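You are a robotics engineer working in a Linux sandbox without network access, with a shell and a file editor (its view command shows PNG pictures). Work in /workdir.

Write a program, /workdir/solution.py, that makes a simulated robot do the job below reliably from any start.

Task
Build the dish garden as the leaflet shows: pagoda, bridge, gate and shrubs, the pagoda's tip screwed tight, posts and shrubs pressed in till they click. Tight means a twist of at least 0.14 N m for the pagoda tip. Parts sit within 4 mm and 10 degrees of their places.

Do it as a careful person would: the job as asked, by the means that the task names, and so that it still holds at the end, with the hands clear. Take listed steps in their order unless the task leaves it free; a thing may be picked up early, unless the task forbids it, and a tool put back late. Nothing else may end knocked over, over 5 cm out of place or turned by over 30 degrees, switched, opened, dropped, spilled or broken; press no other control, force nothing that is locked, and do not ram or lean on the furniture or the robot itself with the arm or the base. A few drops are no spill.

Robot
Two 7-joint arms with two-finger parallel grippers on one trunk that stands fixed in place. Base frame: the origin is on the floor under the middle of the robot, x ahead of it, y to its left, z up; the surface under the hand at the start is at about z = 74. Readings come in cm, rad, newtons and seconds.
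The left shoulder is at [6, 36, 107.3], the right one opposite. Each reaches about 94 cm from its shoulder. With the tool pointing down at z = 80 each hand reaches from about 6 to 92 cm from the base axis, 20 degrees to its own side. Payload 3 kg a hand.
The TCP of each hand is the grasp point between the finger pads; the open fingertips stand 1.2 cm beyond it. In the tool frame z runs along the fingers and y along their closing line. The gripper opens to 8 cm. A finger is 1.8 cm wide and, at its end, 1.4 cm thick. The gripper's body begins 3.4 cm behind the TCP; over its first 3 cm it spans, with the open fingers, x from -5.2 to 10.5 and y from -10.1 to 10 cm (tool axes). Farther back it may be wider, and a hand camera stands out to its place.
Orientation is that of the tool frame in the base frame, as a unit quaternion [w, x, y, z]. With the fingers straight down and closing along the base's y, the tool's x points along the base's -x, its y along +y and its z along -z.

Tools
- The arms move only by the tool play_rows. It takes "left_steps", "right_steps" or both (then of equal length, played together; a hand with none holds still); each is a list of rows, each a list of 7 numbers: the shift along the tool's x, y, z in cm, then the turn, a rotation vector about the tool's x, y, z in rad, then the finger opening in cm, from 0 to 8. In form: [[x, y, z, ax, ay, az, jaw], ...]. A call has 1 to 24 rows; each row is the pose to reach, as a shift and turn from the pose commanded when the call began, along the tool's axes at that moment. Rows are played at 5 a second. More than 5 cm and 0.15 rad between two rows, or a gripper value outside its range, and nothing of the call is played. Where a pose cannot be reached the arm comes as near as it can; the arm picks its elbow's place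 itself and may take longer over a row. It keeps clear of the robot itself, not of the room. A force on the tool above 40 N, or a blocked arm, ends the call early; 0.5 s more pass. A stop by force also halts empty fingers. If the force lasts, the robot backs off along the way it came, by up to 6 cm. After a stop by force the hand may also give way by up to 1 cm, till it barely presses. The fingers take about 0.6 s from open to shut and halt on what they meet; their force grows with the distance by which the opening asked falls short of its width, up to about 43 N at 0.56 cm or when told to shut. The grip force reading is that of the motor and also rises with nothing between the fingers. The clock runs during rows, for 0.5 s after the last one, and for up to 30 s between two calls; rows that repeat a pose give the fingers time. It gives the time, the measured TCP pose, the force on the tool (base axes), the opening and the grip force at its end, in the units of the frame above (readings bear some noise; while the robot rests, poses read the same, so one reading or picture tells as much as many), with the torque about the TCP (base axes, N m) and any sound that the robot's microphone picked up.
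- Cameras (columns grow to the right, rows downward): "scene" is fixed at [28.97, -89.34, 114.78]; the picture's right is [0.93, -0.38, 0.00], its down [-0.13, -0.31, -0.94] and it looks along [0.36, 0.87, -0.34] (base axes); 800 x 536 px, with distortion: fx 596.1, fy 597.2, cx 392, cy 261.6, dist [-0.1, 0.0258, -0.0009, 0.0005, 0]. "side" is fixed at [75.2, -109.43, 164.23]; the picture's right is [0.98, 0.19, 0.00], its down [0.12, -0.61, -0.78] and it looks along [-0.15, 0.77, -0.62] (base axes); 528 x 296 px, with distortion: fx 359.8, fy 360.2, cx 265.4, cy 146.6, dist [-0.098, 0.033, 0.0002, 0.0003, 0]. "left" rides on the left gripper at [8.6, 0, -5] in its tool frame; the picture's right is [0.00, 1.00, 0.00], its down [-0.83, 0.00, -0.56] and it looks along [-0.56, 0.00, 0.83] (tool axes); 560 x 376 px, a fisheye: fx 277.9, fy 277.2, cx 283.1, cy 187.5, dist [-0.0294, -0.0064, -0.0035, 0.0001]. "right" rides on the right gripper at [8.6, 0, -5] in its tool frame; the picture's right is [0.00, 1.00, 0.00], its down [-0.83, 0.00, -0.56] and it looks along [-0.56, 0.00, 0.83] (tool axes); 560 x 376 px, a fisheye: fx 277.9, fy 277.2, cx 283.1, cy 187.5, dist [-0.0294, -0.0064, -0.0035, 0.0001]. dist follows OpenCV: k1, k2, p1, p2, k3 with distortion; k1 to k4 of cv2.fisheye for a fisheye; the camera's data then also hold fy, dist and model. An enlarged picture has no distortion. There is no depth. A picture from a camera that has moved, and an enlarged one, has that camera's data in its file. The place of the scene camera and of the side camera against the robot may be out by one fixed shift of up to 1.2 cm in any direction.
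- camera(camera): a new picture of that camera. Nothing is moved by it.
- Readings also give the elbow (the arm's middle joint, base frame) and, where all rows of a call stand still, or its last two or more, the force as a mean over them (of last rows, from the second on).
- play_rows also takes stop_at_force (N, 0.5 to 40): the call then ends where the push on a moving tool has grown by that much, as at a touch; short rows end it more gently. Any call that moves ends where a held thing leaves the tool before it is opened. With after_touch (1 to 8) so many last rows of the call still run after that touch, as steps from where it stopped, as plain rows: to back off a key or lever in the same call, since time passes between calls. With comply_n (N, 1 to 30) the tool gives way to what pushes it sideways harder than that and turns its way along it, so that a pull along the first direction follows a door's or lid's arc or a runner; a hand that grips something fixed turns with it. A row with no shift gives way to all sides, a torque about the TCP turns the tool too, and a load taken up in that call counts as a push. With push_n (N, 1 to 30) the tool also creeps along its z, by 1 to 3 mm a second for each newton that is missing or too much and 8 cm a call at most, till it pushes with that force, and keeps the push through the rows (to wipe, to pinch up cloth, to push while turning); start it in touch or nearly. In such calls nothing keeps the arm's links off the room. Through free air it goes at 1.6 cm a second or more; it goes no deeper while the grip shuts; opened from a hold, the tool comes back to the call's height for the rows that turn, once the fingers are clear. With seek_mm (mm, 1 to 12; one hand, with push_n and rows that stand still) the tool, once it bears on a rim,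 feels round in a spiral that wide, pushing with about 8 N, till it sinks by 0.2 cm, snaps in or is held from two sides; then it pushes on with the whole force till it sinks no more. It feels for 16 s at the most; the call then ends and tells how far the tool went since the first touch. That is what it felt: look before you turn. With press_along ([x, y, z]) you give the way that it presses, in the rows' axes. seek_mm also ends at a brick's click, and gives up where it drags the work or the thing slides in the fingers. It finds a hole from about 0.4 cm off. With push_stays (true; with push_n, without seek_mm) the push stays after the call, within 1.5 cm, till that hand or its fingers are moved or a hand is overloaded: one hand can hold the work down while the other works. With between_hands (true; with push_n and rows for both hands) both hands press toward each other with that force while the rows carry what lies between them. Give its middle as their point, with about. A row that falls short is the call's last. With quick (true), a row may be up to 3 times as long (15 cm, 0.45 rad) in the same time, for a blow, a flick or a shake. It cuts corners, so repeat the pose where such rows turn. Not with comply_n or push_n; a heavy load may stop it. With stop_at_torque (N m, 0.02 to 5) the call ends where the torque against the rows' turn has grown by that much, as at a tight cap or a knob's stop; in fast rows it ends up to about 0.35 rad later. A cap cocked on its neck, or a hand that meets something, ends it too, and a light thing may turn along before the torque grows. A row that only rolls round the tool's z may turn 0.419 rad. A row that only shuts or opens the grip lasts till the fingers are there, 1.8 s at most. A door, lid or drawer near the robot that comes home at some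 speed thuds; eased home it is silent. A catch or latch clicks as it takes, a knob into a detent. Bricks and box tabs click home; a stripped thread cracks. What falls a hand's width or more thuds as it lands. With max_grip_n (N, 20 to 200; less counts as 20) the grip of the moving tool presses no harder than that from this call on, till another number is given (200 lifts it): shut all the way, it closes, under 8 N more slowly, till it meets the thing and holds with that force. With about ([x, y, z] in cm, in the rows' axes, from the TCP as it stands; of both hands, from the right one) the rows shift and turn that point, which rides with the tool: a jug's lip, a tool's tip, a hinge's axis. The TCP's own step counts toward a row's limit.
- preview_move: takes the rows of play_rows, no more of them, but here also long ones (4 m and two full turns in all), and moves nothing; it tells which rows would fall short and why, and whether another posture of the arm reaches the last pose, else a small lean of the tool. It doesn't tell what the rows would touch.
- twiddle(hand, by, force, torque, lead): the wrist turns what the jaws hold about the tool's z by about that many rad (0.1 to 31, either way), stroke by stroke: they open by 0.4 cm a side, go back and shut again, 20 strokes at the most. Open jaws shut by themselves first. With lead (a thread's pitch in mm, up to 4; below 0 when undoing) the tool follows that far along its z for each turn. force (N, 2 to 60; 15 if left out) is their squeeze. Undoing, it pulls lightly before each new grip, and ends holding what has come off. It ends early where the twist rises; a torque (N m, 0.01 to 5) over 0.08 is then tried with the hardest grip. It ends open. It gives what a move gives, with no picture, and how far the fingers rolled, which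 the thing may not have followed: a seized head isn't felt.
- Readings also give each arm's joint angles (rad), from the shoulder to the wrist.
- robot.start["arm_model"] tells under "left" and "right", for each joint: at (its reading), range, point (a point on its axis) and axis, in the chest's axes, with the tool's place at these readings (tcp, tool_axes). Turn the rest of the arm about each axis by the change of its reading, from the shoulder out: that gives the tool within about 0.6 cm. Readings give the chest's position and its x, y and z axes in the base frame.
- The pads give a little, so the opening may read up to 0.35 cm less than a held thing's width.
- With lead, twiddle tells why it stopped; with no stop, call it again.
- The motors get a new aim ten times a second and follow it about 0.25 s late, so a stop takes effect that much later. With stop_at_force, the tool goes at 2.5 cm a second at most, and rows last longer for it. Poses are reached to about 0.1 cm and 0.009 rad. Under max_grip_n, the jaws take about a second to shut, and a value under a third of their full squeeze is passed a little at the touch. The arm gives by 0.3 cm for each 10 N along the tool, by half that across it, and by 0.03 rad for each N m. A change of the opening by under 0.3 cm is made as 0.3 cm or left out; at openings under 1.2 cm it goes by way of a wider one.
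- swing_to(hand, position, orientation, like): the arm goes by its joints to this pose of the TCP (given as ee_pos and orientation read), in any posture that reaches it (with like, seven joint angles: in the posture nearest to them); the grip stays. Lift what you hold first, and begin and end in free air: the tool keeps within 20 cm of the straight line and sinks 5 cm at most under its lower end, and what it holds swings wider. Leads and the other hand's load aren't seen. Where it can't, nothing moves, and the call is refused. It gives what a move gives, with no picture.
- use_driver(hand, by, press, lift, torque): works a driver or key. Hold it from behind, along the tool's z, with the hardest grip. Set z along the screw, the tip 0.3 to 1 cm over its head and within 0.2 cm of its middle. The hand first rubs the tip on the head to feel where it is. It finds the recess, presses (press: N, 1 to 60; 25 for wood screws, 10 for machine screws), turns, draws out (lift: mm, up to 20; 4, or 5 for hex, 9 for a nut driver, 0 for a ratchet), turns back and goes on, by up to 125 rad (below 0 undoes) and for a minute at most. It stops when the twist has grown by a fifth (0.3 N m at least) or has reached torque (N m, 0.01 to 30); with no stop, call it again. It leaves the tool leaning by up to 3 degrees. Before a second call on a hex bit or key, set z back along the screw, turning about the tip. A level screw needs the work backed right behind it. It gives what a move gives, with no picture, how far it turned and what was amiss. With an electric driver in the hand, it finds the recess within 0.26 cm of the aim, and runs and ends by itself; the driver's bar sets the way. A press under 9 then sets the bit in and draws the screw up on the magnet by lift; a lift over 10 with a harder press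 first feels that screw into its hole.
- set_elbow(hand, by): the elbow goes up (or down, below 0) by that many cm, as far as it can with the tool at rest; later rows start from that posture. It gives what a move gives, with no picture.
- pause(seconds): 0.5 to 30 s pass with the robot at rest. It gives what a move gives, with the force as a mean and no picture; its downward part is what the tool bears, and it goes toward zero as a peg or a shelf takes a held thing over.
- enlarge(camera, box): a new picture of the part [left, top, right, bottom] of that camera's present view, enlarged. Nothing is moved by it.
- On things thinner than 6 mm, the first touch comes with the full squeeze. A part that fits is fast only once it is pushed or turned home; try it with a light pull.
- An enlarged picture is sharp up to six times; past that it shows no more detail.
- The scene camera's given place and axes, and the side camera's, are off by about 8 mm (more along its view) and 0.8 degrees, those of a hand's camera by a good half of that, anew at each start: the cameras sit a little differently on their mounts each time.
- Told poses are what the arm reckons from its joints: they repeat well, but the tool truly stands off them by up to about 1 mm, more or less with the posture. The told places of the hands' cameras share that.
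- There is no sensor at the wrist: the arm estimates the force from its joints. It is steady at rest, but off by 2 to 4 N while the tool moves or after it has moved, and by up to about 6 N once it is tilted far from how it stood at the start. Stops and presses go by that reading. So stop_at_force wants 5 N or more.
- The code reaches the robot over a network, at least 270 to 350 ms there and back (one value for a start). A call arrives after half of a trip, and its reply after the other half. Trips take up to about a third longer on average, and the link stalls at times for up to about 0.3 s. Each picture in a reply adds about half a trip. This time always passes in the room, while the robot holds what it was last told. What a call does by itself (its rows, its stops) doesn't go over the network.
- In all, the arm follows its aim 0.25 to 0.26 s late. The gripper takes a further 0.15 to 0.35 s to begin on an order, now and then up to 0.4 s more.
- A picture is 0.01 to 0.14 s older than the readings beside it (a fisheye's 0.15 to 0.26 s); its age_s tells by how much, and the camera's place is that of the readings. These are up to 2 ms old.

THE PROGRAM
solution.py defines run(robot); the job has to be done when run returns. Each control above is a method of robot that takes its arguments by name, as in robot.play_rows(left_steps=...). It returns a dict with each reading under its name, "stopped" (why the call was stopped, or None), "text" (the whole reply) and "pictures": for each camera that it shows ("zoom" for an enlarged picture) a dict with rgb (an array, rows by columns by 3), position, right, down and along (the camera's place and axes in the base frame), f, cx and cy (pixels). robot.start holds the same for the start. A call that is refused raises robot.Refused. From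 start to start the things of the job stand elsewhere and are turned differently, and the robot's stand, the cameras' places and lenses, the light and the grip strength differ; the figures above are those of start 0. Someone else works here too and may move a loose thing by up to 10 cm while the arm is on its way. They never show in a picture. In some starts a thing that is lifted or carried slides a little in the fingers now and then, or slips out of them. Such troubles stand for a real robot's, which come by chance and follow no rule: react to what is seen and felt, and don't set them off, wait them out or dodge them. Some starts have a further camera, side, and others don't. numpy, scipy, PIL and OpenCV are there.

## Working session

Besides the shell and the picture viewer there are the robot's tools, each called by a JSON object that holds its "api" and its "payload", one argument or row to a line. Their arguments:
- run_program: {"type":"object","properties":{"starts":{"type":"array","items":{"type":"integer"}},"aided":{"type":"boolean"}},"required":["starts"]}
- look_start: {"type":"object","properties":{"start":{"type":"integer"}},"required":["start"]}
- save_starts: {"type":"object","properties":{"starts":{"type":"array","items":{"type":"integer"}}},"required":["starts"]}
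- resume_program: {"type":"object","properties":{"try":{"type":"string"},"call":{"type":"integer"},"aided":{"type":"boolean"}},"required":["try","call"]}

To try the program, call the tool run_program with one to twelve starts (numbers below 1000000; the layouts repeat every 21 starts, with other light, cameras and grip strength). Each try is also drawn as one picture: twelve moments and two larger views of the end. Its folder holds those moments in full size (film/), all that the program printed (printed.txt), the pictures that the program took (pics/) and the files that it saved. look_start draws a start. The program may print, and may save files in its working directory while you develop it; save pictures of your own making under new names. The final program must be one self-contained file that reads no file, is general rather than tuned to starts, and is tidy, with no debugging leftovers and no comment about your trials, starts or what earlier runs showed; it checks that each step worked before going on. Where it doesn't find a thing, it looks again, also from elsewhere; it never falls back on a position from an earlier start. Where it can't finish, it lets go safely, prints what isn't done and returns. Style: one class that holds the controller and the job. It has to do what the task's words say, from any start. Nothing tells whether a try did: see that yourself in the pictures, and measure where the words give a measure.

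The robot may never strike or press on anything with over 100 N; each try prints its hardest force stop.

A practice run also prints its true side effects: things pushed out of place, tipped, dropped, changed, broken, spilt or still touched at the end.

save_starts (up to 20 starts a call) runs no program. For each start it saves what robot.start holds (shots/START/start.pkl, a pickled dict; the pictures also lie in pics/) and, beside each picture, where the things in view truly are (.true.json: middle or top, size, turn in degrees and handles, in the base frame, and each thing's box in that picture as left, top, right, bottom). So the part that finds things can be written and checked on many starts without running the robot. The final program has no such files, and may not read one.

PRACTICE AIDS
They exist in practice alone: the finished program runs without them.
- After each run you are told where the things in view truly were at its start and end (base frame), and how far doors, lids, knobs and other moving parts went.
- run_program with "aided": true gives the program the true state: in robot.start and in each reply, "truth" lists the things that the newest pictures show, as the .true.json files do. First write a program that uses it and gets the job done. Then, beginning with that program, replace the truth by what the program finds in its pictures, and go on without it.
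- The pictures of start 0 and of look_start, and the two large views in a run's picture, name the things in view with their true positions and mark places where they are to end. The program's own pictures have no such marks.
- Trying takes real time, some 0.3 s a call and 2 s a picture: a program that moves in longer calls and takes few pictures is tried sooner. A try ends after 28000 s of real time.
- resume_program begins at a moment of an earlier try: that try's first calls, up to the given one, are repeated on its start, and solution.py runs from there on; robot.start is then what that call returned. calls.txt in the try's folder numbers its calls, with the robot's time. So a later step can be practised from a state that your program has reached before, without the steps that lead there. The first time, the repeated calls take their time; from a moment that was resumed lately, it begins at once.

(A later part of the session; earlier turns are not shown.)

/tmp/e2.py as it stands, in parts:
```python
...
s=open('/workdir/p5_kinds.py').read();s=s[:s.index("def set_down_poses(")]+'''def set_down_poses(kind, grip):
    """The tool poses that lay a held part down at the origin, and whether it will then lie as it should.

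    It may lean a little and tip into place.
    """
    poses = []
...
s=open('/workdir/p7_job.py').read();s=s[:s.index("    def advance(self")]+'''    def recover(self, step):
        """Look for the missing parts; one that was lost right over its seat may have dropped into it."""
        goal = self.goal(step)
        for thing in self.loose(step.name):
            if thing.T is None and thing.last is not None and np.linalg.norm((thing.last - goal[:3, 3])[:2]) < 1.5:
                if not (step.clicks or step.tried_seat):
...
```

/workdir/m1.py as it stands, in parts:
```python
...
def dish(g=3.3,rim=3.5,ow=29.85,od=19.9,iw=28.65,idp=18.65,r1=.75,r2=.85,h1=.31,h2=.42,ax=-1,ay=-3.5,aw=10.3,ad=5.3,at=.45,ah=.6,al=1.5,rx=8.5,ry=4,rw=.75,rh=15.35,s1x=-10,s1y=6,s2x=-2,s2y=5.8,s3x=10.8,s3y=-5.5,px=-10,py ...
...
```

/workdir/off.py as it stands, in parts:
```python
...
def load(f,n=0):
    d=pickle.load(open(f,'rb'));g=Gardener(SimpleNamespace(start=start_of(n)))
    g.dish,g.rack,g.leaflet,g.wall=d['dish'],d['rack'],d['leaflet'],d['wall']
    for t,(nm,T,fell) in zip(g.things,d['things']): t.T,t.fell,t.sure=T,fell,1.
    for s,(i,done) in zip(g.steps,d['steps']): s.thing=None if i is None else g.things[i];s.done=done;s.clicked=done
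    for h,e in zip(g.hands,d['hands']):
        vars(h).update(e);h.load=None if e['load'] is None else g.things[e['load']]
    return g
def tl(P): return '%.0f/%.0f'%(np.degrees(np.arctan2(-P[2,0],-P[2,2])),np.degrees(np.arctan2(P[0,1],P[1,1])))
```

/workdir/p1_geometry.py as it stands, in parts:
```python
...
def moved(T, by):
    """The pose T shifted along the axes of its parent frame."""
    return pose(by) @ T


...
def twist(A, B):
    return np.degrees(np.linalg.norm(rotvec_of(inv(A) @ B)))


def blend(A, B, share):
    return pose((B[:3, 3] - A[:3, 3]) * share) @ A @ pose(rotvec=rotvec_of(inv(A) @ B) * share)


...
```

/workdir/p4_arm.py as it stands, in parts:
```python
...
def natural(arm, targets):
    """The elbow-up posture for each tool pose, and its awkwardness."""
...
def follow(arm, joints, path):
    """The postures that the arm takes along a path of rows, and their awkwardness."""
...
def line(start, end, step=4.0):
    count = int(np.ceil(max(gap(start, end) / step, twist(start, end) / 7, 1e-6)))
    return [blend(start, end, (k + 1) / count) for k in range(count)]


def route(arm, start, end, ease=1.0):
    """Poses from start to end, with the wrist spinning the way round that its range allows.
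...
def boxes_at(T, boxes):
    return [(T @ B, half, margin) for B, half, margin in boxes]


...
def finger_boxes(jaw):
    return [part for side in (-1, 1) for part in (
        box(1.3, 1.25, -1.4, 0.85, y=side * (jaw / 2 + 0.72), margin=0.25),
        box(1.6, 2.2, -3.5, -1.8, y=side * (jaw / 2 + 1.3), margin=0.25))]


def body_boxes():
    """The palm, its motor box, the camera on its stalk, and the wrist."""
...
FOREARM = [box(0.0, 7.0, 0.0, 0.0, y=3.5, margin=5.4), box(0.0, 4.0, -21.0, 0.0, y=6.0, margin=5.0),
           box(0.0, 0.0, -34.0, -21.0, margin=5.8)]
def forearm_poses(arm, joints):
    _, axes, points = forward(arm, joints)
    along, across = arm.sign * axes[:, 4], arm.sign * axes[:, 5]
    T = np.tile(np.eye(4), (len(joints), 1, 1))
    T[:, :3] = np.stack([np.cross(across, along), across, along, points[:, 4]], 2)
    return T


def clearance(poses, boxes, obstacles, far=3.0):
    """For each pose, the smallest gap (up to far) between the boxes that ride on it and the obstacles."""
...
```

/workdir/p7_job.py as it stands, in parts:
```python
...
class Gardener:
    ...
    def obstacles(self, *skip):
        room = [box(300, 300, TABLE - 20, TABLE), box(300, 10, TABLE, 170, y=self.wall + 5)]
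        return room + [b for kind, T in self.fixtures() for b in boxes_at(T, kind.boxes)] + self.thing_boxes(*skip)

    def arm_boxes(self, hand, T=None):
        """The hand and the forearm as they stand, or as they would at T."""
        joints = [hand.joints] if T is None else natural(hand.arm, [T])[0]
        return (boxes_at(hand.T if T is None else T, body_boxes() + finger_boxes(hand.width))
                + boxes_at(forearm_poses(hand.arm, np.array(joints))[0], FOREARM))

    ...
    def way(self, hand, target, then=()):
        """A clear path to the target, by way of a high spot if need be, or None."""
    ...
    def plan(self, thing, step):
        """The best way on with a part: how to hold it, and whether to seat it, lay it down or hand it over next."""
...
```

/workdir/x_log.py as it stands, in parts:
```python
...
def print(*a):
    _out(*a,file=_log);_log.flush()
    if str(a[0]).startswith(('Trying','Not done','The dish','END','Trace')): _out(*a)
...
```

```bash
cd /workdir && cat x_log.py lg.sh tx.sh && cat off.py
```

```text
import sys,pickle,time,traceback,copy,os
np.set_printoptions(suppress=True,precision=2,linewidth=220)
_fit,_identify,_refine,_calibrate=fit,identify,refine,calibrate
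G=None
_txt=open('text.txt','w');_out=print;_log=open('log.txt','w')
def print(*a):
    _out(*a,file=_log);_log.flush()
    if str(a[0]).startswith(('Trying','Not done','The dish','END','Trace')): _out(*a)
def rv(T): return np.degrees(rotvec_of(T))
def slim(v):
    d={k:x for k,x in vars(v).items() if k not in('rgb','smooth','chart')};d['png']=cv2.imencode('.png',v.rgb)[1];return d
def keep(tag,views,**meta):
    pickle.dump(dict(views=[slim(v) for v in views],**meta),open('k%04d_%s.pk'%(G.n,tag.replace(' ','_')),'wb'))
def kname(kind): return next((n for n,k in KINDS.items() if k is kind),'?')
def identify(view,uv,kind,floors,fallen,trust=0.):
    m,T=_identify(view,uv,kind,floors,fallen,trust)
    if trust: print('    reident',kname(kind),'%.2f'%m,*(() if T is None else (centre(kind,T),'tilt %.0f'%angle(T[:3,2],Z))));return m,T
    if m>.45: print('    ident #%d'%G.n,kname(kind),'%.2f'%m,centre(kind,T),'tilt %.0f'%angle(T[:3,2],Z))
    if getattr(G,'idn',0)!=G.n or m>G.idm: G.idn,G.idm=G.n,m;keep('id',[view],T=T,kind=kname(kind),uv=uv,merit=m)
    return m,T
def refine(view,kind,T,trust=0.):
    if sys._getframe(1).f_code.co_name=='identify': return _refine(view,kind,T,trust)
    m,P=_refine(view,kind,T,trust);print('    confirm #%d'%G.n,kname(kind),'%.2f'%m,'d',centre(kind,P)-centre(kind,T),'%.1f'%twist(P,T));keep('conf',[view],T=P,T0=T,kind=kname(kind));return m,P
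def calibrate(views,S,shape,T):
    D,E=_calibrate(views,S,shape,T);s=np.mean(np.concatenate([find_edges(v,shape,D,.04).found for v in views]));print('calib',len(views),'share %.2f'%s,D[:3,3],'%.2f'%yaw_of(D),[np.r_[e[:3,3],rv(e)] for e in E]);keep('cal',views,T=D,kind='dish');return D,E
class Logged(Gardener):
    def __init__(self,robot):
        global G;G=self;self.n=0;self.truth={};self.all=[];self.t0=time.time();super().__init__(robot)
    def call(self,control,**a):
        self.n+=1;r=super().call(control,**a)
        _txt.write('#%d %s %s\n%s\n'%(self.n,control,{k:v for k,v in a.items() if 'steps' not in k},r['text']));_txt.flush()
        for t in r.get('truth',[]):
            c=np.array(t['centre']);L=self.truth.setdefault(t['name'],[])
            if any(h.load and h.load.name.split()[-1]==t['name'].split()[-1] and np.linalg.norm(centre(h.load.kind,h.load.T)-c)<3 for h in self.hands): continue
            if not any(np.linalg.norm(c-o)<.19 for o in L):
                if self.n>25: print('    TRUTH #%d'%self.n,t['name'],c,t['yaw'],t['tilt'])
                L.append(c)
        if control not in('camera','enlarge'):
            h=a.get('hand') or ('left' if 'left_steps' in a else 'right')
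            if (r['stopped'] and 'changed by as much' not in r['stopped']) or r.get('heard') or control!='play_rows':
                print('      #%d'%self.n,h[0],np.array(r[h+'_ee_pos']),'F',np.array(r[h+'_force']),'w',r[h+'_gripper_width'],'|',(r['stopped'] or '').split('): ')[-1].replace('the force on the tool changed by as much as was','stop')[:48].split(' asked')[0],'|',r.get('heard') or '',*[l for l in r['text'].split('\n') if 'went since' in l or 'rolled' in l])
        return r
    def view_of(self,camera,picture,skip):
        v=super().view_of(camera,picture,skip);v.n=self.n;return v
    def play(self,hand,poses,jaw=None,**o):
        ok=super().play(hand,poses,jaw,**o)
        if not ok and not self.reply['stopped'] and 'seek_mm' not in o: print('      LAG #%d'%self.n,hand.name,hand.T[:3,3],'%.2f %.1f'%(gap(hand.T,poses[-1]),twist(hand.T,poses[-1])),hand.joints)
        return ok
    def unwind(self,hand): print('    UNWIND',hand.name,hand.T[:3,3],hand.joints);super().unwind(hand)
    def survey(self):
        super().survey();f=lambda T:None if T is None else np.r_[T[:2,3],yaw_of(T)]
        print('survey t',self.reply['t'],'dish',f(self.dish),'rack',f(self.rack),'leaflet',f(self.leaflet),'wall',self.wall)
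    def find_parts(self):
        super().find_parts();print('  find_parts #%d'%self.n,[(t.name,t.T is not None and round(t.sure,2)) for t in self.doubtful()]);self.dump('parts')
    def dump(self,tag):
        pickle.dump(dict(dish=self.dish,rack=self.rack,leaflet=self.leaflet,wall=self.wall,things=[(t.name,t.T,t.fell) for t in self.things],steps=[(next((i for i,t in enumerate(self.things) if t is s.thing),None),s.done) for s in self.steps],
            hands=[dict(T=h.T,joints=h.joints,eye=h.eye,white=h.white,jaw=h.jaw,width=h.width,arm=h.arm,mount=h.mount,firm=h.firm,load=next((i for i,t in enumerate(self.things) if t is h.load),None),grasp=getattr(h,'grasp',None)) for h in self.hands]),open('s%04d_%s.pk'%(self.n,tag),'wb'))
    fails=0;laststep=None
    def advance(self,step):
        self.dump('adv')
        if step is not self.laststep: self.laststep=step;self.fails=0;self.advs=0
        self.advs+=1
        if self.fails>=5 or self.advs>16: raise RuntimeError('debug abort at '+step.name)
        try: super().advance(step)
        except Setback: self.fails+=1;raise
    def plan(self,thing,step):
        t0=time.time();p=super().plan(thing,step);held=any(h.load for h in self.hands)
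        tl=lambda P:'%.0f/%.0f'%(np.degrees(np.arctan2(-P[2,0],-P[2,2])),np.degrees(np.arctan2(P[0,1],P[1,1])))
        print('  ' if held else '== #%d t%.0f '%(self.n,self.reply['t'])+step.name,'plan %.2f'%p.cost,*((p.hand.name,'w%.1f'%p.grip.width,tl(thing.T@p.grip.approach),p.then,tl(p.T),p.T[:3,3] if p.then!='seat' else '','' if p.grip.firm else 'ROUGH') if np.isfinite(p.cost) else ()),'%.1fs'%(time.time()-t0));return p
    def close_views(self,hand,step,thing,T):
        global best_fit
        out=[];bf=best_fit
        def spy(views,shape,B,*a):
            D=bf(views,shape,B,*a);out.append('%s %.2f %s'%(views[0].name[0],evidence(views,shape,D),(D@inv(B[0])@T-T)[:3,3]));return D
        best_fit=spy
        try: V=super().close_views(hand,step,thing,T)
        finally:
            best_fit=bf;print('    reg',' | '.join(out),'ang %.0f'%angle(*[T[:3,3]-(h.T@h.mount)[:3,3] for h in self.hands]))
        self.V=V;self.B=self.base(step)[2];return V
    def measure_held(self,hand,views):
        T0=hand.load.T;g0=hand.grasp;s=super().measure_held(hand,views);k=hand.load.kind;R=hand.T[:3,:3]
        print('    held #%d'%self.n,s,*['%s %.2f'%(v.name[0],evidence([v],k.shape,hand.load.T)) for v in views],'w',hand.width,'d(tool)',(hand.load.T-T0)[:3,3]@R,rv(hand.grasp@inv(g0)));keep('held',views,T=hand.load.T,T0=T0,kind=hand.load.name,tool=hand.T,B=self.B if views is getattr(self,'V',0) else None);return s
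    def lower(self,hand,P,entry):
        n=self.n;h=super().lower(hand,P,entry);print('    lower left %.2f'%h,(hand.T-P)[:2,3],'calls',self.n-n,'F',np.array(self.reply[hand.name+'_force']));return h
    def seek(self,hand,P,*a):
        h=super().seek(hand,P,*a);print('    seek left %.2f'%h,(hand.T-P)[:2,3]);return h
    def press(self,hand):
        T=hand.T;n=self.n;ok=super().press(hand);print('    press',ok,'calls',self.n-n,(hand.T-T)[:3,3]);return ok
    def inspect(self,hand,step,thing):
        global best_fit
        bf=best_fit;got=[]
        def spy(*a): got.append(bf(*a));return got[-1]
        best_fit=spy
        try: R=super().inspect(hand,step,thing)
        finally: best_fit=bf
        T,goal,k=got[-1],self.goal(step),thing.kind
        print('    check #%d'%self.n,R is not None,'ev %.2f'%evidence(self.V,k.shape,T),'fill',*['%.2f'%filled(v,k,T) for v in self.V],centre(k,T)-centre(k,goal),'%.1f'%twist(T,nearest_alike(k,goal,T)));keep('check',self.V,T=T,T0=goal,kind=thing.name,B=self.B);return R
    def withdraw(self,hand):
        n=self.n;super().withdraw(hand);print('    withdraw',hand.name,self.n-n)
    def lose(self,thing,why,fell=False):
        print('    LOSE #%d'%self.n,thing.name,centre(thing.kind,thing.T));super().lose(thing,why,fell)
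def run(robot):
    g=globals().get('Dropper',Logged)(robot)
    try: g.build()
    except RuntimeError as e: print('Trace',e)
    except Exception: print(traceback.format_exc()[-700:].join(['Trace ','']))
    print('END t',g.reply['t'],'calls',g.n,'real %.0f'%(time.time()-g.t0))
#!/bin/bash
# lg.sh RUN from to [filter-out]
grep -v "ident #" runs/$1/log.txt | sed 's/np.float64//g; s/  */ /g; s/\[ /[/g; s/ \]/]/g; s/\([[ -]\)0\.\([0-9]\)/\1.\2/g' | sed -n "/$2/,/$3/p" | grep -vE "${4:-^XXX}" | cut -c1-150 | head -${5:-60}
#!/bin/bash
# tx.sh RUN from to hand : one line per call
awk -v a=$2 -v b=$3 -v h=$4 '/^#/{n=substr($1,2)+0;p=(n>=a&&n<=b); if(p) printf "\n%s",$0; next} p&&($1==h"_ee_pos:"||$1==h"_force:"||$1==h"_gripper_width:"){ $1="";printf "%s",$0} p&&/stopped|heard/{printf " | %s",substr($0,1,70)}' runs/$1/text.txt | sed 's/play_rows//; s/stop_at_force/saf/' | cut -c1-190; echo
from dev import *
import time
def start_of(n): return pickle.load(open('/workdir/shots/%d/start.pkl'%n,'rb'))
def load(f,n=0):
    d=pickle.load(open(f,'rb'));g=Gardener(SimpleNamespace(start=start_of(n)))
    g.dish,g.rack,g.leaflet,g.wall=d['dish'],d['rack'],d['leaflet'],d['wall']
    for t,(nm,T,fell) in zip(g.things,d['things']): t.T,t.fell,t.sure=T,fell,1.
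    for s,(i,done) in zip(g.steps,d['steps']): s.thing=None if i is None else g.things[i];s.done=done;s.clicked=done
    for h,e in zip(g.hands,d['hands']):
        vars(h).update(e);h.load=None if e['load'] is None else g.things[e['load']]
    return g
def tl(P): return '%.0f/%.0f'%(np.degrees(np.arctan2(-P[2,0],-P[2,2])),np.degrees(np.arctan2(P[0,1],P[1,1])))
```

```bash
cd /workdir && grep -n "Trying\|Trace\|END" runs/038_start{45,46,53}/log.txt | cut -c1-160; echo; ./lg.sh 038_start45 "== .*red shrub" "END" "^XXX" 70
```

```text
runs/038_start45/log.txt:177:Trying again: the left hand did not get to its place.
runs/038_start45/log.txt:182:Trying again: the left hand did not get to its place.
runs/038_start45/log.txt:187:Trying again: the left hand did not get to its place.
runs/038_start45/log.txt:192:Trying again: the left hand did not get to its place.
runs/038_start45/log.txt:203:Trying again: the red shrub is no longer where it was.
runs/038_start45/log.txt:204:Trace debug abort at red shrub
runs/038_start45/log.txt:205:END t 872.7 calls 335 real 946
runs/038_start46/log.txt:68:Trying again: the medium roof is no longer where it was.
runs/038_start46/log.txt:200:Trying again: the railing does not go in.
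runs/038_start46/log.txt:221:Trying again: the railing does not go in.
runs/038_start46/log.txt:243:Trying again: the railing does not go in.
runs/038_start46/log.txt:266:Trying again: the railing does not go in.
runs/038_start46/log.txt:287:Trying again: the railing does not go in.
runs/038_start46/log.txt:288:Trace debug abort at railing
runs/038_start46/log.txt:289:END t 1431.4 calls 584 real 1996
runs/038_start53/log.txt:41:Trying again: the large roof is no longer where it was.
runs/038_start53/log.txt:222:Trace debug abort at railing
runs/038_start53/log.txt:223:END t 1086.9 calls 446 real 1239

== #304 t761 red shrub plan 3.81 left w4.0 0/140 rest 10/-30 [48.23 -21. 75.89] 1.7s
 withdraw right 1
 confirm #308 red shrub .90 d [-.36 -.11 0.] .3
 TRUTH #312 red shrub [71.7 24.4 80.3] -81.0 101
 held #313 True l .51 w 4.5 d(tool) [.09 -.09 -.22] [.35 -.5 .35]
 plan 2.73 left w4.5 0/141 rest 9/-30 [48.31 -20.83 75.75] 1.3s
 withdraw right 1
 UNWIND left [70.32 24.11 79.93] [.19 .68 -.01 1.84 .14 .55 -2.4]
 TRUTH #315 red shrub [71.7 24.4 104.4] -81.0 101
 TRUTH #316 red shrub [48.7 28.7 108.3] 60.0 98
 #316 l [49.98 28.05 107.96] F [-.4 1.9 .1] w 4.5 | | 
Trying again: the left hand did not get to its place.
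 plan 2.74 left w4.5 0/0 rest 9/-30 [42.31 -20.83 75.75] 1.2s
 withdraw right 1
 UNWIND left [50. 28.05 107.97] [.14 -.31 .04 2.38 .02 1.07 .16]
 #319 l [50. 28.05 107.95] F [-.2 2.6 -.8] w 4.5 | | 
Trying again: the left hand did not get to its place.
 plan 2.77 left w4.5 0/0 rest 9/-30 [54.31 -23.83 75.75] 3.5s
 withdraw right 1
 UNWIND left [49.99 28.05 107.96] [.14 -.31 .04 2.38 .02 1.07 .16]
 #322 l [49.98 28.05 108.05] F [-.8 2.2 -1.1] w 4.5 | | 
Trying again: the left hand did not get to its place.
 plan 2.83 left w4.5 0/0 rest 9/-0 [54.22 -24.51 75.75] 1.4s
 withdraw right 1
 UNWIND left [49.98 28.03 107.98] [.14 -.31 .04 2.38 .02 1.07 .16]
 #325 l [49.98 28.04 108.06] F [-.6 2.2 0.] w 4.5 | | 
Trying again: the left hand did not get to its place.
 plan 2.85 left w4.5 0/0 rest 9/-0 [42.22 -21.51 75.75] 1.3s
 TRUTH #326 red shrub [41. -20.9 79.7] 60.0 90
 TRUTH #327 red shrub [41. -20.9 76.7] 60.0 90
 TRUTH #329 red shrub [40.9 -20.8 75.9] 60.0 90
 confirm #331 red shrub .92 d [-.19 .24 0.] .5
== #331 t859 red shrub plan .52 right w4.0 -42/31 seat 48/-133 1.0s
 TRUTH #334 red shrub [46.3 -14.2 75.9] 59.0 90
 confirm #335 red shrub .03 d [.04 -.03 0.] .1
 reident red shrub .00
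 LOSE #335 red shrub [40.7 -20.82 75.89]
Trying again: the red shrub is no longer where it was.
Trace debug abort at red shrub
END t 872.7 calls 335 real 946
```

```bash
cd /workdir && cat p4_arm.py
```

```text
# ------------------------------------------------------------------------------------- arms

def make_arm(data, chest):
    points, axes = carry(chest, data["point"]), unit(data["axis"]) @ chest[:3, :3].T
    tool = chest @ frame(data["tcp"], data["tool_axes"])
    cross = np.array([np.cross(np.eye(3), a) for a in axes])
    low, high = np.array(data["range"]).T
    return SimpleNamespace(points=points, axes=axes, cross=cross, tool=tool, at=np.array(data["at"]),
                           low=low, high=high, shoulder=points[0], sign=np.sign(axes[0, 2]))


def forward(arm, joints):
    """For rows of joint angles: the tool's poses, the joints' axes and a point on each axis."""
    R, p = np.tile(np.eye(3), (len(joints), 1, 1)), np.zeros((len(joints), 3))
    axes, points = [], []
    for k, change in enumerate((joints - arm.at).T[:, :, None, None]):
        axes.append(R @ arm.axes[k])
        points.append(R @ arm.points[k] + p)
        R = R @ (np.eye(3) + np.sin(change) * arm.cross[k] + (1 - np.cos(change)) * (arm.cross[k] @ arm.cross[k]))
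        p = points[-1] - R @ arm.points[k]
    T = np.tile(np.eye(4), (len(joints), 1, 1))
    T[:, :3, :3], T[:, :3, 3] = R @ arm.tool[:3, :3], R @ arm.tool[:3, 3] + p
    return T, np.stack(axes, 1), np.stack(points, 1)


def solve(arm, targets, joints, rounds, rest=None):
    """Damped least squares from the given joints. Returns them and how far each pose is missed (cm)."""
    for count in range(rounds + 1):
        T, axes, points = forward(arm, joints)
        error = np.c_[(targets[:, :3, 3] - T[:, :3, 3]) / 100,
                      Rotation.from_matrix(targets[:, :3, :3] @ T[:, :3, :3].transpose(0, 2, 1)).as_rotvec()]
        if count == rounds:
            return joints, np.linalg.norm(error * np.repeat([100, 30], 3), axis=1)
        pull = 0 * joints if rest is None or count > rounds - 6 else 0.3 * (rest - joints) * [0, 0, 1, 0, 0.5, 0, 0]
        Jt = np.concatenate([np.cross(axes, T[:, None, :3, 3] - points) / 100, axes], 2)
        J = Jt.transpose(0, 2, 1)
        error = error - (J @ pull[..., None])[..., 0]
        step = pull + (Jt @ np.linalg.solve(J @ Jt + 2e-4 * np.eye(6), error[..., None]))[..., 0]
        step /= np.maximum(1, np.abs(step).max(1, keepdims=True) / 0.35)
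        joints = np.clip(joints + step, arm.low, arm.high)
        joints[:, 3] = np.maximum(joints[:, 3], 0.5)


def within_reach(arm, poses):
    """A quick test for many tool poses: whether the wrist comes near enough to the shoulder."""
    to_wrist = poses[:, :3, 3] - 21.0 * poses[:, :3, 2] - arm.shoulder
    along = (to_wrist * poses[:, :3, 2]).sum(1)
    return np.hypot(along, np.linalg.norm(np.cross(to_wrist, poses[:, :3, 2]), axis=1) - 8.8) < 71.85


def bearing(arm, point):
    return np.degrees(np.arctan2(point[1] - arm.shoulder[1], point[0] - arm.shoulder[0]))


def lean_and_spin(arm, T):
    """A tool pose as a lean away from straight down and a spin that lies within the wrist's range."""
    lean = swing(-Z, T[:3, 2])
    middle = bearing(arm, T[:3, 3]) + 45 * arm.sign
    return rotvec_of(lean), middle + (yaw_of(inv(lean) @ T @ inv(DOWN)) - middle + 180) % 360 - 180


def awkwardness(arm, joints, miss):
    """A cost for each posture; inf where it misses its pose or comes near a joint's end."""
    room = np.minimum(joints - arm.low, arm.high - joints)[:, [0, 1, 2, 4, 5, 6]].min(1)
    cost = (2 * np.maximum(0, 0.45 - joints[:, 5]) * (1 + 4 * np.abs(joints[:, 4])) + 0.5 * joints[:, 4] ** 2
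            + 2 * np.maximum(0, 0.85 - joints[:, 3]) + 4 * np.maximum(0, 0.35 - room) + 0.5 * joints[:, 2] ** 4)
    return np.where((miss < 0.1) & (room > 0.06) & (np.abs(joints[:, 4]) < 1.9), cost, np.inf)


def natural(arm, targets):
    """The elbow-up posture for each tool pose, and its awkwardness."""
    targets = np.array(targets)
    heading = np.radians([bearing(arm, T[:3, 3]) for T in targets])
    spin = np.radians([lean_and_spin(arm, T)[1] for T in targets])
    rest = np.tile([0, 0.5, 0, 1.8, 0, 0.9, 0], (len(targets), 1))
    rest[:, 0], rest[:, 6] = arm.sign * heading, arm.sign * (heading - spin)
    joints, miss = solve(arm, targets, np.clip(rest, arm.low, arm.high), 22, rest)
    return joints, awkwardness(arm, joints, miss)


def follow(arm, joints, path):
    """The postures that the arm takes along a path of rows, and their awkwardness."""
    postures, misses = [np.array([joints])], []
    for T in path:
        posture, miss = solve(arm, T[None], postures[-1], 3)
        postures.append(posture)
        misses.append(miss)
    postures = np.concatenate(postures[1:])
    return postures, awkwardness(arm, postures, np.concatenate(misses))


def line(start, end, step=4.0):
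    count = int(np.ceil(max(gap(start, end) / step, twist(start, end) / 7, 1e-6)))
    return [blend(start, end, (k + 1) / count) for k in range(count)]


def route(arm, start, end, ease=1.0):
    """Poses from start to end, with the wrist spinning the way round that its range allows.

    With ease under 1 the tool is upright midway, and leans only over that share of the way at each end.
    """
    (lean_a, spin_a), (lean_b, spin_b) = lean_and_spin(arm, start), lean_and_spin(arm, end)
    if twist(start, end) < 25:
        spin_b = spin_a + (spin_b - spin_a + 180) % 360 - 180
    leaning = np.linalg.norm(lean_b - lean_a) if ease == 1 else max(map(np.linalg.norm, (lean_a, lean_b))) / ease
    count = int(np.ceil(max(gap(start, end) / 4, (leaning + abs(np.radians(spin_b - spin_a))) / 0.13, 1e-6)))
    return [pose(start[:3, 3] + (end[:3, 3] - start[:3, 3]) * s,
                 lean_a * max(0, 1 - s / ease) + lean_b * max(0, 1 - (1 - s) / ease))
            @ turn(Z, spin_a + (spin_b - spin_a) * s) @ DOWN for s in np.arange(1, count + 1) / count]


def tool_at(point, spin=0.0, tilt=0.0):
    """A tool pose; with tilt above zero the fingers lean away from the camera, which comes down."""
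    return flat(*point, spin) @ turn(Y, -tilt) @ DOWN


# -------------------------------------------------------------------------------- clearance
# A box is a pose, three half sizes and a margin that is added all round.

def box(width, depth, low, high, x=0.0, y=0.0, margin=0.0):
    return shift(x, y, (low + high) / 2), np.array([width, depth, high - low]) / 2, margin


def boxes_at(T, boxes):
    return [(T @ B, half, margin) for B, half, margin in boxes]


def box_solid(B, half, margin=0.0):
    return place_solid(B, np.c_[np.r_[np.eye(3), -np.eye(3)], np.tile(half + margin, 2)])


def finger_boxes(jaw):
    return [part for side in (-1, 1) for part in (
        box(1.3, 1.25, -1.4, 0.85, y=side * (jaw / 2 + 0.72), margin=0.25),
        box(1.6, 2.2, -3.5, -1.8, y=side * (jaw / 2 + 1.3), margin=0.25))]


def body_boxes():
    """The palm, its motor box, the camera on its stalk, and the wrist."""
    camera = shift(9.1, 0, -8.0) @ turn(Y, 45)
    return [box(3.6, 19.3, -6.0, -3.9, margin=0.5), box(5.2, 19.1, -11.5, -6.2, margin=0.7),
            box(2.2, 6.0, -9.2, -5.3, x=-4.1, margin=0.3), *boxes_at(camera, [box(3.1, 3.1, -1.55, 1.55, margin=0.2)]),
            box(5.0, 1.0, -11.0, -9.6, x=5.0, margin=0.4), box(5.0, 3.0, -15.0, -12.0, x=5.0, margin=1.5),
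            box(0.0, 0.0, -25.0, -14.0, margin=5.0)]


FOREARM = [box(0.0, 7.0, 0.0, 0.0, y=3.5, margin=5.4), box(0.0, 4.0, -21.0, 0.0, y=6.0, margin=5.0),
           box(0.0, 0.0, -34.0, -21.0, margin=5.8)]


def forearm_poses(arm, joints):
    _, axes, points = forward(arm, joints)
    along, across = arm.sign * axes[:, 4], arm.sign * axes[:, 5]
    T = np.tile(np.eye(4), (len(joints), 1, 1))
    T[:, :3] = np.stack([np.cross(across, along), across, along, points[:, 4]], 2)
    return T


def clearance(poses, boxes, obstacles, far=3.0):
    """For each pose, the smallest gap (up to far) between the boxes that ride on it and the obstacles."""
    own, half, margin = (np.array(v) for v in zip(*boxes))
    other, other_half, other_margin = (np.array(v) for v in zip(*obstacles))
    own = np.asarray(poses)[:, None] @ own
    centres = np.einsum("mij,nkmi->nkmj", other[:, :3, :3], own[:, :, None, :3, 3] - other[:, :3, 3])
    distance = np.linalg.norm(np.maximum(np.abs(centres) - other_half, 0), axis=3)
    n, k, m = np.nonzero(distance < (np.linalg.norm(half, axis=1) + margin + far)[:, None] + other_margin)
    turned = own[n, k, :3, :3].transpose(0, 2, 1) @ other[m, :3, :3]
    crossed = np.cross(turned[:, :, None], np.eye(3)).reshape(-1, 9, 3)
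    nearest = centres[n, k, m] - np.clip(centres[n, k, m], -other_half[m], other_half[m])
    axes = unit(np.concatenate([np.tile(np.eye(3), (len(n), 1, 1)), turned, crossed, nearest[:, None]], 1))
    gaps = (np.abs(axes @ centres[n, k, m, :, None]) - np.abs(axes) @ other_half[m, :, None]
            - np.abs(axes @ turned.transpose(0, 2, 1)) @ half[k, :, None]).max((1, 2), initial=-far)
    out = np.full(len(own), float(far))
    np.minimum.at(out, n, gaps - margin[k] - other_margin[m])
    return out
```

```bash
cd /workdir && ls runs/038_start45/s03*; cat > t30.py <<'E'
from off import *
import glob,sys
f=sorted(glob.glob('runs/038_start45/s03*_adv.pk'))
for ff in f:
    g=load(ff);h=g.hands[0]
    if not h.load: continue
    step=next(s for s in g.steps if not s.done)
    p=g.plan(h.load,step)
    if p.then!='rest': continue
    P=p.T;above=moved(P,Z*4)
    print(ff,p.cost,P[:3,3],tl(P),'right at',g.hands[1].T[:3,3],g.hands[1].joints)
    print(' room',clearance([np.eye(4)],g.arm_boxes(h,P),g.arm_boxes(g.hands[1]),17), 'nat',natural(h.arm,[P]))
    print(' way',g.way(h,above,line(above,P)) is not None)
    path=line(h.T,h.T,3)+route(h.arm,h.T,moved(above,Z*(h.T[2,3]-above[2,3])))+line(moved(above,Z*(h.T[2,3]-above[2,3])),P,3)
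    po,c=follow(h.arm,h.joints,path);print(' follow',po[-1],c[-1],np.isfinite(c).all())
    other=g.arm_boxes(g.hands[1]);ob=[(B,hf,m+1.5) for B,hf,m in other]
    print(' fore',clearance(forearm_poses(h.arm,po),FOREARM,ob).min(),clearance(forearm_poses(h.arm,po),FOREARM,g.obstacles(h.load)).min(),'body',clearance(path,body_boxes(),ob).min())
E
python3 t30.py
```

```text
runs/038_start45/s0302_adv.pk
runs/038_start45/s0304_adv.pk
runs/038_start45/s0313_adv.pk
runs/038_start45/s0316_adv.pk
runs/038_start45/s0319_adv.pk
runs/038_start45/s0322_adv.pk
runs/038_start45/s0325_adv.pk
runs/038_start45/s0331_adv.pk
runs/038_start45/s0335_adv.pk
runs/038_start45/s0313_adv.pk 2.732645480379404 [ 48.311 -20.83   75.75 ] 9/-30 right at [ 41.98 -39.97 109.99] [-0.661 -0.682  0.476  2.56   0.314  1.227 -0.393]
 room [9.816] nat (array([[ 1.027,  0.934, -0.085,  1.484, -0.142,  0.726,  1.608]]), array([0.01]))
 way False
 follow [ 1.483  1.092 -0.661  1.458  0.591  0.81   1.22 ] 0.26997225819297926 True
 fore 3.0 1.3543289396512037 body 3.0
runs/038_start45/s0316_adv.pk 2.7406625942796 [ 42.311 -20.83   75.75 ] 9/-30 right at [ 42.   -40.05 110.02] [-0.661 -0.688  0.476  2.566  0.314  1.218 -0.393]
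 room [9.806] nat (array([[ 1.11 ,  0.847, -0.093,  1.652, -0.153,  0.657,  1.695]]), array([0.012]))
 way False
 follow [ 0.703  0.897  0.373  1.618 -0.675  0.772  1.985] 1.2687097953054087 True
 fore -1.0925806488257592 3.0 body -4.9512852964300285
runs/038_start45/s0319_adv.pk 2.7406625942796 [ 42.311 -20.83   75.75 ] 9/-30 right at [ 42.02 -40.05 110.01] [-0.661 -0.688  0.476  2.566  0.314  1.218 -0.393]
 room [9.798] nat (array([[ 1.11 ,  0.847, -0.093,  1.652, -0.153,  0.657,  1.695]]), array([0.012]))
 way False
 follow [ 0.704  0.897  0.372  1.618 -0.674  0.771  1.984] 1.2659929618402643 True
 fore -1.0865151098620203 3.0 body -4.951278818035928
runs/038_start45/s0322_adv.pk 2.7406625942796 [ 42.311 -20.83   75.75 ] 9/-30 right at [ 41.98 -39.91 110.  ] [-0.661 -0.682  0.482  2.559  0.309  1.229 -0.386]
 room [9.725] nat (array([[ 1.11 ,  0.847, -0.093,  1.652, -0.153,  0.657,  1.695]]), array([0.012]))
 way False
 follow [ 0.703  0.897  0.372  1.618 -0.675  0.772  1.985] 1.2680823037834847 True
 fore -1.2253109569009482 3.0 body -5.193758426487646
runs/038_start45/s0325_adv.pk 2.7406625942796 [ 42.311 -20.83   75.75 ] 9/-30 right at [ 42.01 -40.05 109.98] [-0.661 -0.681  0.475  2.56   0.312  1.225 -0.393]
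 room [9.852] nat (array([[ 1.11 ,  0.847, -0.093,  1.652, -0.153,  0.657,  1.695]]), array([0.012]))
 way False
 follow [ 0.703  0.897  0.372  1.618 -0.675  0.772  1.985] 1.2681337786946456 True
 fore -1.0299822240939491 3.0 body -4.944475128059152
```

```bash
cd /workdir && cat > t31.py <<'E'
from off import *
import glob,sys
def why(self,hand,start,joints,target,then):
        other = self.arm_boxes(self.other(hand))
        obstacles = self.obstacles(hand.load) + [(B, half, margin + 1.5) for B, half, margin in other]
        boxes = body_boxes() + finger_boxes(hand.width if hand.load else max(hand.jaw, hand.width))
        boxes += boxes_at(hand.grasp, hand.load.kind.boxes) if hand.load else []
        limit = natural(hand.arm, [[target, *then][-1]])[1][0] + 0.7
        ends = clearance([start, target], boxes, obstacles);print('ends',ends,'limit',limit)
        low, top = sorted((start[2, 3], target[2, 3]))
        for z in [low, (low + top) / 2, top] + [top + h for h in (3, 6, 10, 15, 21, 28) if top + h < 116]:
            A, B = (moved(T, Z * max(0, z - T[2, 3])) for T in (start, target))
            for ease in (1, ):
                legs = line(start, A, 3), route(hand.arm, A, B, ease), line(B, target, 3)
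                path = [T for leg in legs for T in leg]
                dense = [blend(a, b, s) for a, b in zip([start] + path, path) for s in (1 / 3, 2 / 3, 1)]
                aside = np.array([[np.linalg.norm((T - E)[:2, 3]) + twist(T, E) / 10 for E in (start, target)] for T in dense])
                cl=clearance(dense, boxes, obstacles) - (ends - 0.15 + 0.3 * aside).min(1).clip(max=1.5)
                postures, cost = follow(hand.arm, joints, path + list(then))
                print(' z %.0f'%z,'cl %.2f'%cl.min(),dense[cl.argmin()][:3,3],'fin',np.isfinite(cost).all(),'%.2f'%cost[-1],postures[-1],'fore %.2f'%clearance(forearm_poses(hand.arm, postures), FOREARM, obstacles).min())
if __name__=='__main__':
  for ff in sys.argv[1:]:
    g=load(ff);h=next(h for h in g.hands if h.load)
    step=next(s for s in g.steps if not s.done)
    p=g.plan(h.load,step);P=p.T;above=moved(P,Z*4);print(g.dish[:3,3],h.T[:3,3],P[:3,3])
    why(g,h,h.T,h.joints,above,line(above,P))
E
python3 t31.py runs/038_start45/s0313_adv.pk runs/038_start45/s0316_adv.pk
```

```text
[59.974  1.023 73.989] [70.32 24.12 79.94] [ 48.311 -20.83   75.75 ]
ends [2.736 3.   ] limit 0.7101465248804477
 z 80 cl -5.22 [56.234 -4.648 79.819] fin True 0.27 [ 1.483  1.093 -0.662  1.458  0.592  0.81   1.219] fore 1.28
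 z 80 cl -5.18 [56.234 -4.648 79.879] fin True 0.27 [ 1.483  1.093 -0.662  1.458  0.591  0.81   1.219] fore 1.32
 z 80 cl -5.12 [56.234 -4.648 79.94 ] fin True 0.27 [ 1.483  1.092 -0.661  1.458  0.591  0.81   1.22 ] fore 1.35
 z 83 cl -5.17 [59.169  1.345 82.94 ] fin True 0.20 [ 1.444  1.066 -0.608  1.464  0.521  0.79   1.253] fore 3.00
 z 86 cl -4.47 [59.169  1.345 85.94 ] fin True 0.14 [ 1.396  1.038 -0.542  1.47   0.436  0.769  1.295] fore 3.00
 z 90 cl -2.59 [59.462  1.945 89.94 ] fin True 0.07 [ 1.318  1.    -0.441  1.478  0.305  0.744  1.364] fore 3.00
 z 95 cl -1.26 [ 48.311 -20.83   89.033] fin True 0.01 [ 1.214  0.964 -0.311  1.484  0.138  0.725  1.454] fore 3.00
 z 101 cl -2.14 [ 48.311 -20.83  100.94 ] fin True 0.00 [ 1.107  0.942 -0.181  1.486 -0.025  0.721  1.544] fore 2.44
 z 108 cl -3.15 [ 48.311 -20.83  106.061] fin True 0.01 [ 1.024  0.934 -0.082  1.484 -0.146  0.726  1.611] fore -2.17
[59.974  1.023 73.989] [ 49.98  28.05 107.96] [ 42.311 -20.83   75.75 ]
ends [3. 3.] limit 0.7117254591831714
 z 80 cl -0.29 [44.867 -4.537 89.154] fin True 0.93 [ 0.801  0.87   0.256  1.629 -0.552  0.731  1.921] fore 3.00
 z 94 cl -1.22 [ 42.311 -20.83   93.855] fin True 1.13 [ 0.742  0.886  0.326  1.622 -0.626  0.754  1.96 ] fore 3.00
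 z 108 cl -6.45 [ 42.311 -20.83  106.079] fin True 1.27 [ 0.703  0.897  0.373  1.618 -0.675  0.772  1.985] fore -1.09
 z 111 cl -6.45 [ 42.311 -20.83  106.231] fin True 1.31 [ 0.692  0.901  0.387  1.617 -0.69   0.777  1.992] fore -2.53
 z 114 cl -6.45 [ 42.311 -20.83  106.358] fin True 1.34 [ 0.683  0.905  0.398  1.615 -0.702  0.782  1.998] fore -3.28
```

```bash
cd /workdir && ./lg.sh 038_start46 "== .*deck" "Trying.*does not go" "^XXX" 80
```

```text
== #262 t677 deck plan .14 left w5.0 -0/83 seat 0/83 .4s
 confirm #265 deck 1.00 d [.08 .13 0.] .0
 TRUTH #268 bridge deck [49.5 -9.1 75.2] -83.0 0
 TRUTH #269 bridge deck [49.5 -9.2 79.2] -83.0 0
 held #270 True l .59 w 5.01 d(tool) [-.01 .18 -.06] [.02 -.22 -.06]
 plan .00 left w5.0 -0/83 seat 0/83 .0s
 TRUTH #271 bridge deck [64.8 4.2 80.6] -83.0 0
 reg l .58 [.08 .08 -.05] | r .35 [-.03 .01 .06] ang 115
 held #273 True l .51 r .52 w 5.01 d(tool) [-.05 -.1 -.01] [.04 .35 -.05]
 lower left -.03 [-.05 .05] calls 2 F [2.5 0. .6]
 TRUTH #280 bridge deck [64.9 4.2 78.4] -83.0 0
 reg l .45 [.09 .06 -.03] | r .33 [-.01 .01 .09] ang 100
 check #283 True ev .54 fill .69 .97 [-.03 .04 -.03] .5
== #283 t722 railing plan .43 left w0.5 -28/81 seat -28/-97 .2s
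== #283 t722 railing plan .59 left w0.5 15/81 seat 15/83 .2s
 confirm #286 railing 1.00 d [.19 .01 0.] .4
 TRUTH #289 bridge railing [73.7 30.2 78.] -82.0 0
 TRUTH #290 bridge railing [73.7 30.2 82.] -82.0 0
 held #291 True l .60 w .49 d(tool) [.17 .18 -.12] [-.15 .37 .18]
 plan .70 left w0.5 -28/82 seat -28/-97 .0s
 TRUTH #293 bridge railing [69.5 12.8 86.2] 45.0 24
 TRUTH #294 bridge railing [66.8 4.5 83.] 97.0 0
 reg l .55 [-.04 -.04 -0.] | r .49 [-.03 -.01 -.06] ang 63
 held #296 True l .07 r .40 w .49 d(tool) [-.15 -.07 .03] [-.09 -.67 .12]
 lower left .10 [-0. .09] calls 2 F [1.2 -2.6 .8]
 TRUTH #302 bridge railing [66.6 4.5 80.2] 97.0 4
 reg l .60 [.1 0. -.01] | r .49 [.02 -.04 .01] ang 60
 check #305 True ev .31 fill .94 1.00 [-0. .11 -.04] 3.3
== #305 t780 railing plan .59 left w0.5 15/81 seat 15/83 .3s
 confirm #308 railing .99 d [.51 -1.5 0.] .4
 TRUTH #311 bridge railing [72.1 41.1 78.] -82.0 0
 TRUTH #312 bridge railing [72.1 41.1 82.1] -82.0 0
 held #313 True l .41 w .49 d(tool) [.05 .23 -.09] [-.12 .72 .14]
 plan .04 left w0.5 15/82 seat 15/83 .0s
 TRUTH #314 bridge railing [62.9 5.5 83.] -83.0 0
 reg l .27 [.18 .11 -.1] | r .47 [.02 -.06 -0.] ang 89
 held #316 True l .34 r .15 w .49 d(tool) [-.08 .23 .33] [.09 -.32 .13]
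 lower left 1.13 [.04 -.02] calls 2 F [1.4 -.5 -.8]
 reg l .24 [.21 .1 -.12] | r .47 [.01 -.04 .01] ang 87
 held #324 True l .32 r .14 w .49 d(tool) [.04 -.01 -.03] [.01 1.55 -0.]
 lower left 1.18 [-.09 .06] calls 2 F [2.2 -.6 .1]
 reg l .22 [.2 .1 -.11] | r .46 [.02 -.05 .01] ang 88
 held #333 True l .30 r .15 w .49 d(tool) [.02 .01 -.01] [0. .3 -.02]
 lower left 1.17 [.04 -.03] calls 2 F [1.3 .8 -.6]
 reg l .26 [.21 .1 -.09] | r .47 [.02 -.05 .01] ang 88
 held #342 True l .35 r .11 w .49 d(tool) [0. -.03 -.01] [.03 .09 0.]
 lower left 1.16 [.05 .1] calls 2 F [.2 .5 .7]
 reg l .22 [.21 .09 -.1] | r .48 [.02 -.05 0.] ang 89
 held #349 True l .28 r .15 w .49 d(tool) [-.02 .04 .03] [0. .11 .01]
 lower left 1.15 [.02 .06] calls 2 F [.7 -.7 .1]
 reg l .23 [.21 .1 -.12] | r .48 [.01 -.04 .01] ang 88
 held #358 True l .33 r .14 w .49 d(tool) [.18 -.02 .12] [.05 2.59 -.02]
 lower left .97 [.02 -.02] calls 2 F [.5 .9 -1.5]
 seek left .82 [-.33 .12]
Trying again: the railing does not go in.
```

```bash
cd /workdir && cat zk.py | head -40; python3 zk.py 038_start46 4 400 5 313 316:0 316:1 358:0 358:1 305:0 305:1 283:1
```

```text
# zk.py RUN cols size radius n[:viewindex] ... : cropped overlays (part, and base if a state dump is there)
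from off import *
run,cols,size,rad=sys.argv[1],int(sys.argv[2]),int(sys.argv[3]),float(sys.argv[4]);ims=[];lab=[]
for a in sys.argv[5:]:
    r=run
    if '@' in a: r,a=a.split('@')
    n,*i=a.split(':');n=int(n);k=lk(kf(r,n))
    st=[f for f in sorted(glob.glob('runs/%s*/s*.pk'%r)) if int(f.split('/s')[-1][:4])<=n]
    for v in ([k.views[int(i[0])]] if i else k.views):
        items=[(k.K.shape,k.T)]
        p=centre(k.K,k.T)-Z*(rad/4);c=project(v,p)[0];s=size/2/(v.fx*rad/np.linalg.norm(p-v.T[:3,3]))
        g=np.clip(120/np.median(v.rgb),1,2.2);im=overlay(v,items,s,g)
        B=getattr(k,'B',None)
        if B is not None:
            K=KINDS['deck'] if k.kind=='railing' else DISH;v.screens=[place_solid(k.T,q) for q in k.K.shape.solids]
            for q in outline(v,K.shape,B).uv: q=(q+.5)*s-.5;cv2.circle(im,(int(q[0]*16),int(q[1]*16)),14,(255,255,0),-1,cv2.LINE_AA,4)
        im=np.pad(im,((size,size),(size,size),(0,0)));u,w=(c*s+size).astype(int);h=size//2
        ims.append(im[w-h:w+h,u-h:u+h]);lab.append('%d %s'%(n,v.name))
mont(ims,'v/a.png',cols,1,lab)
```

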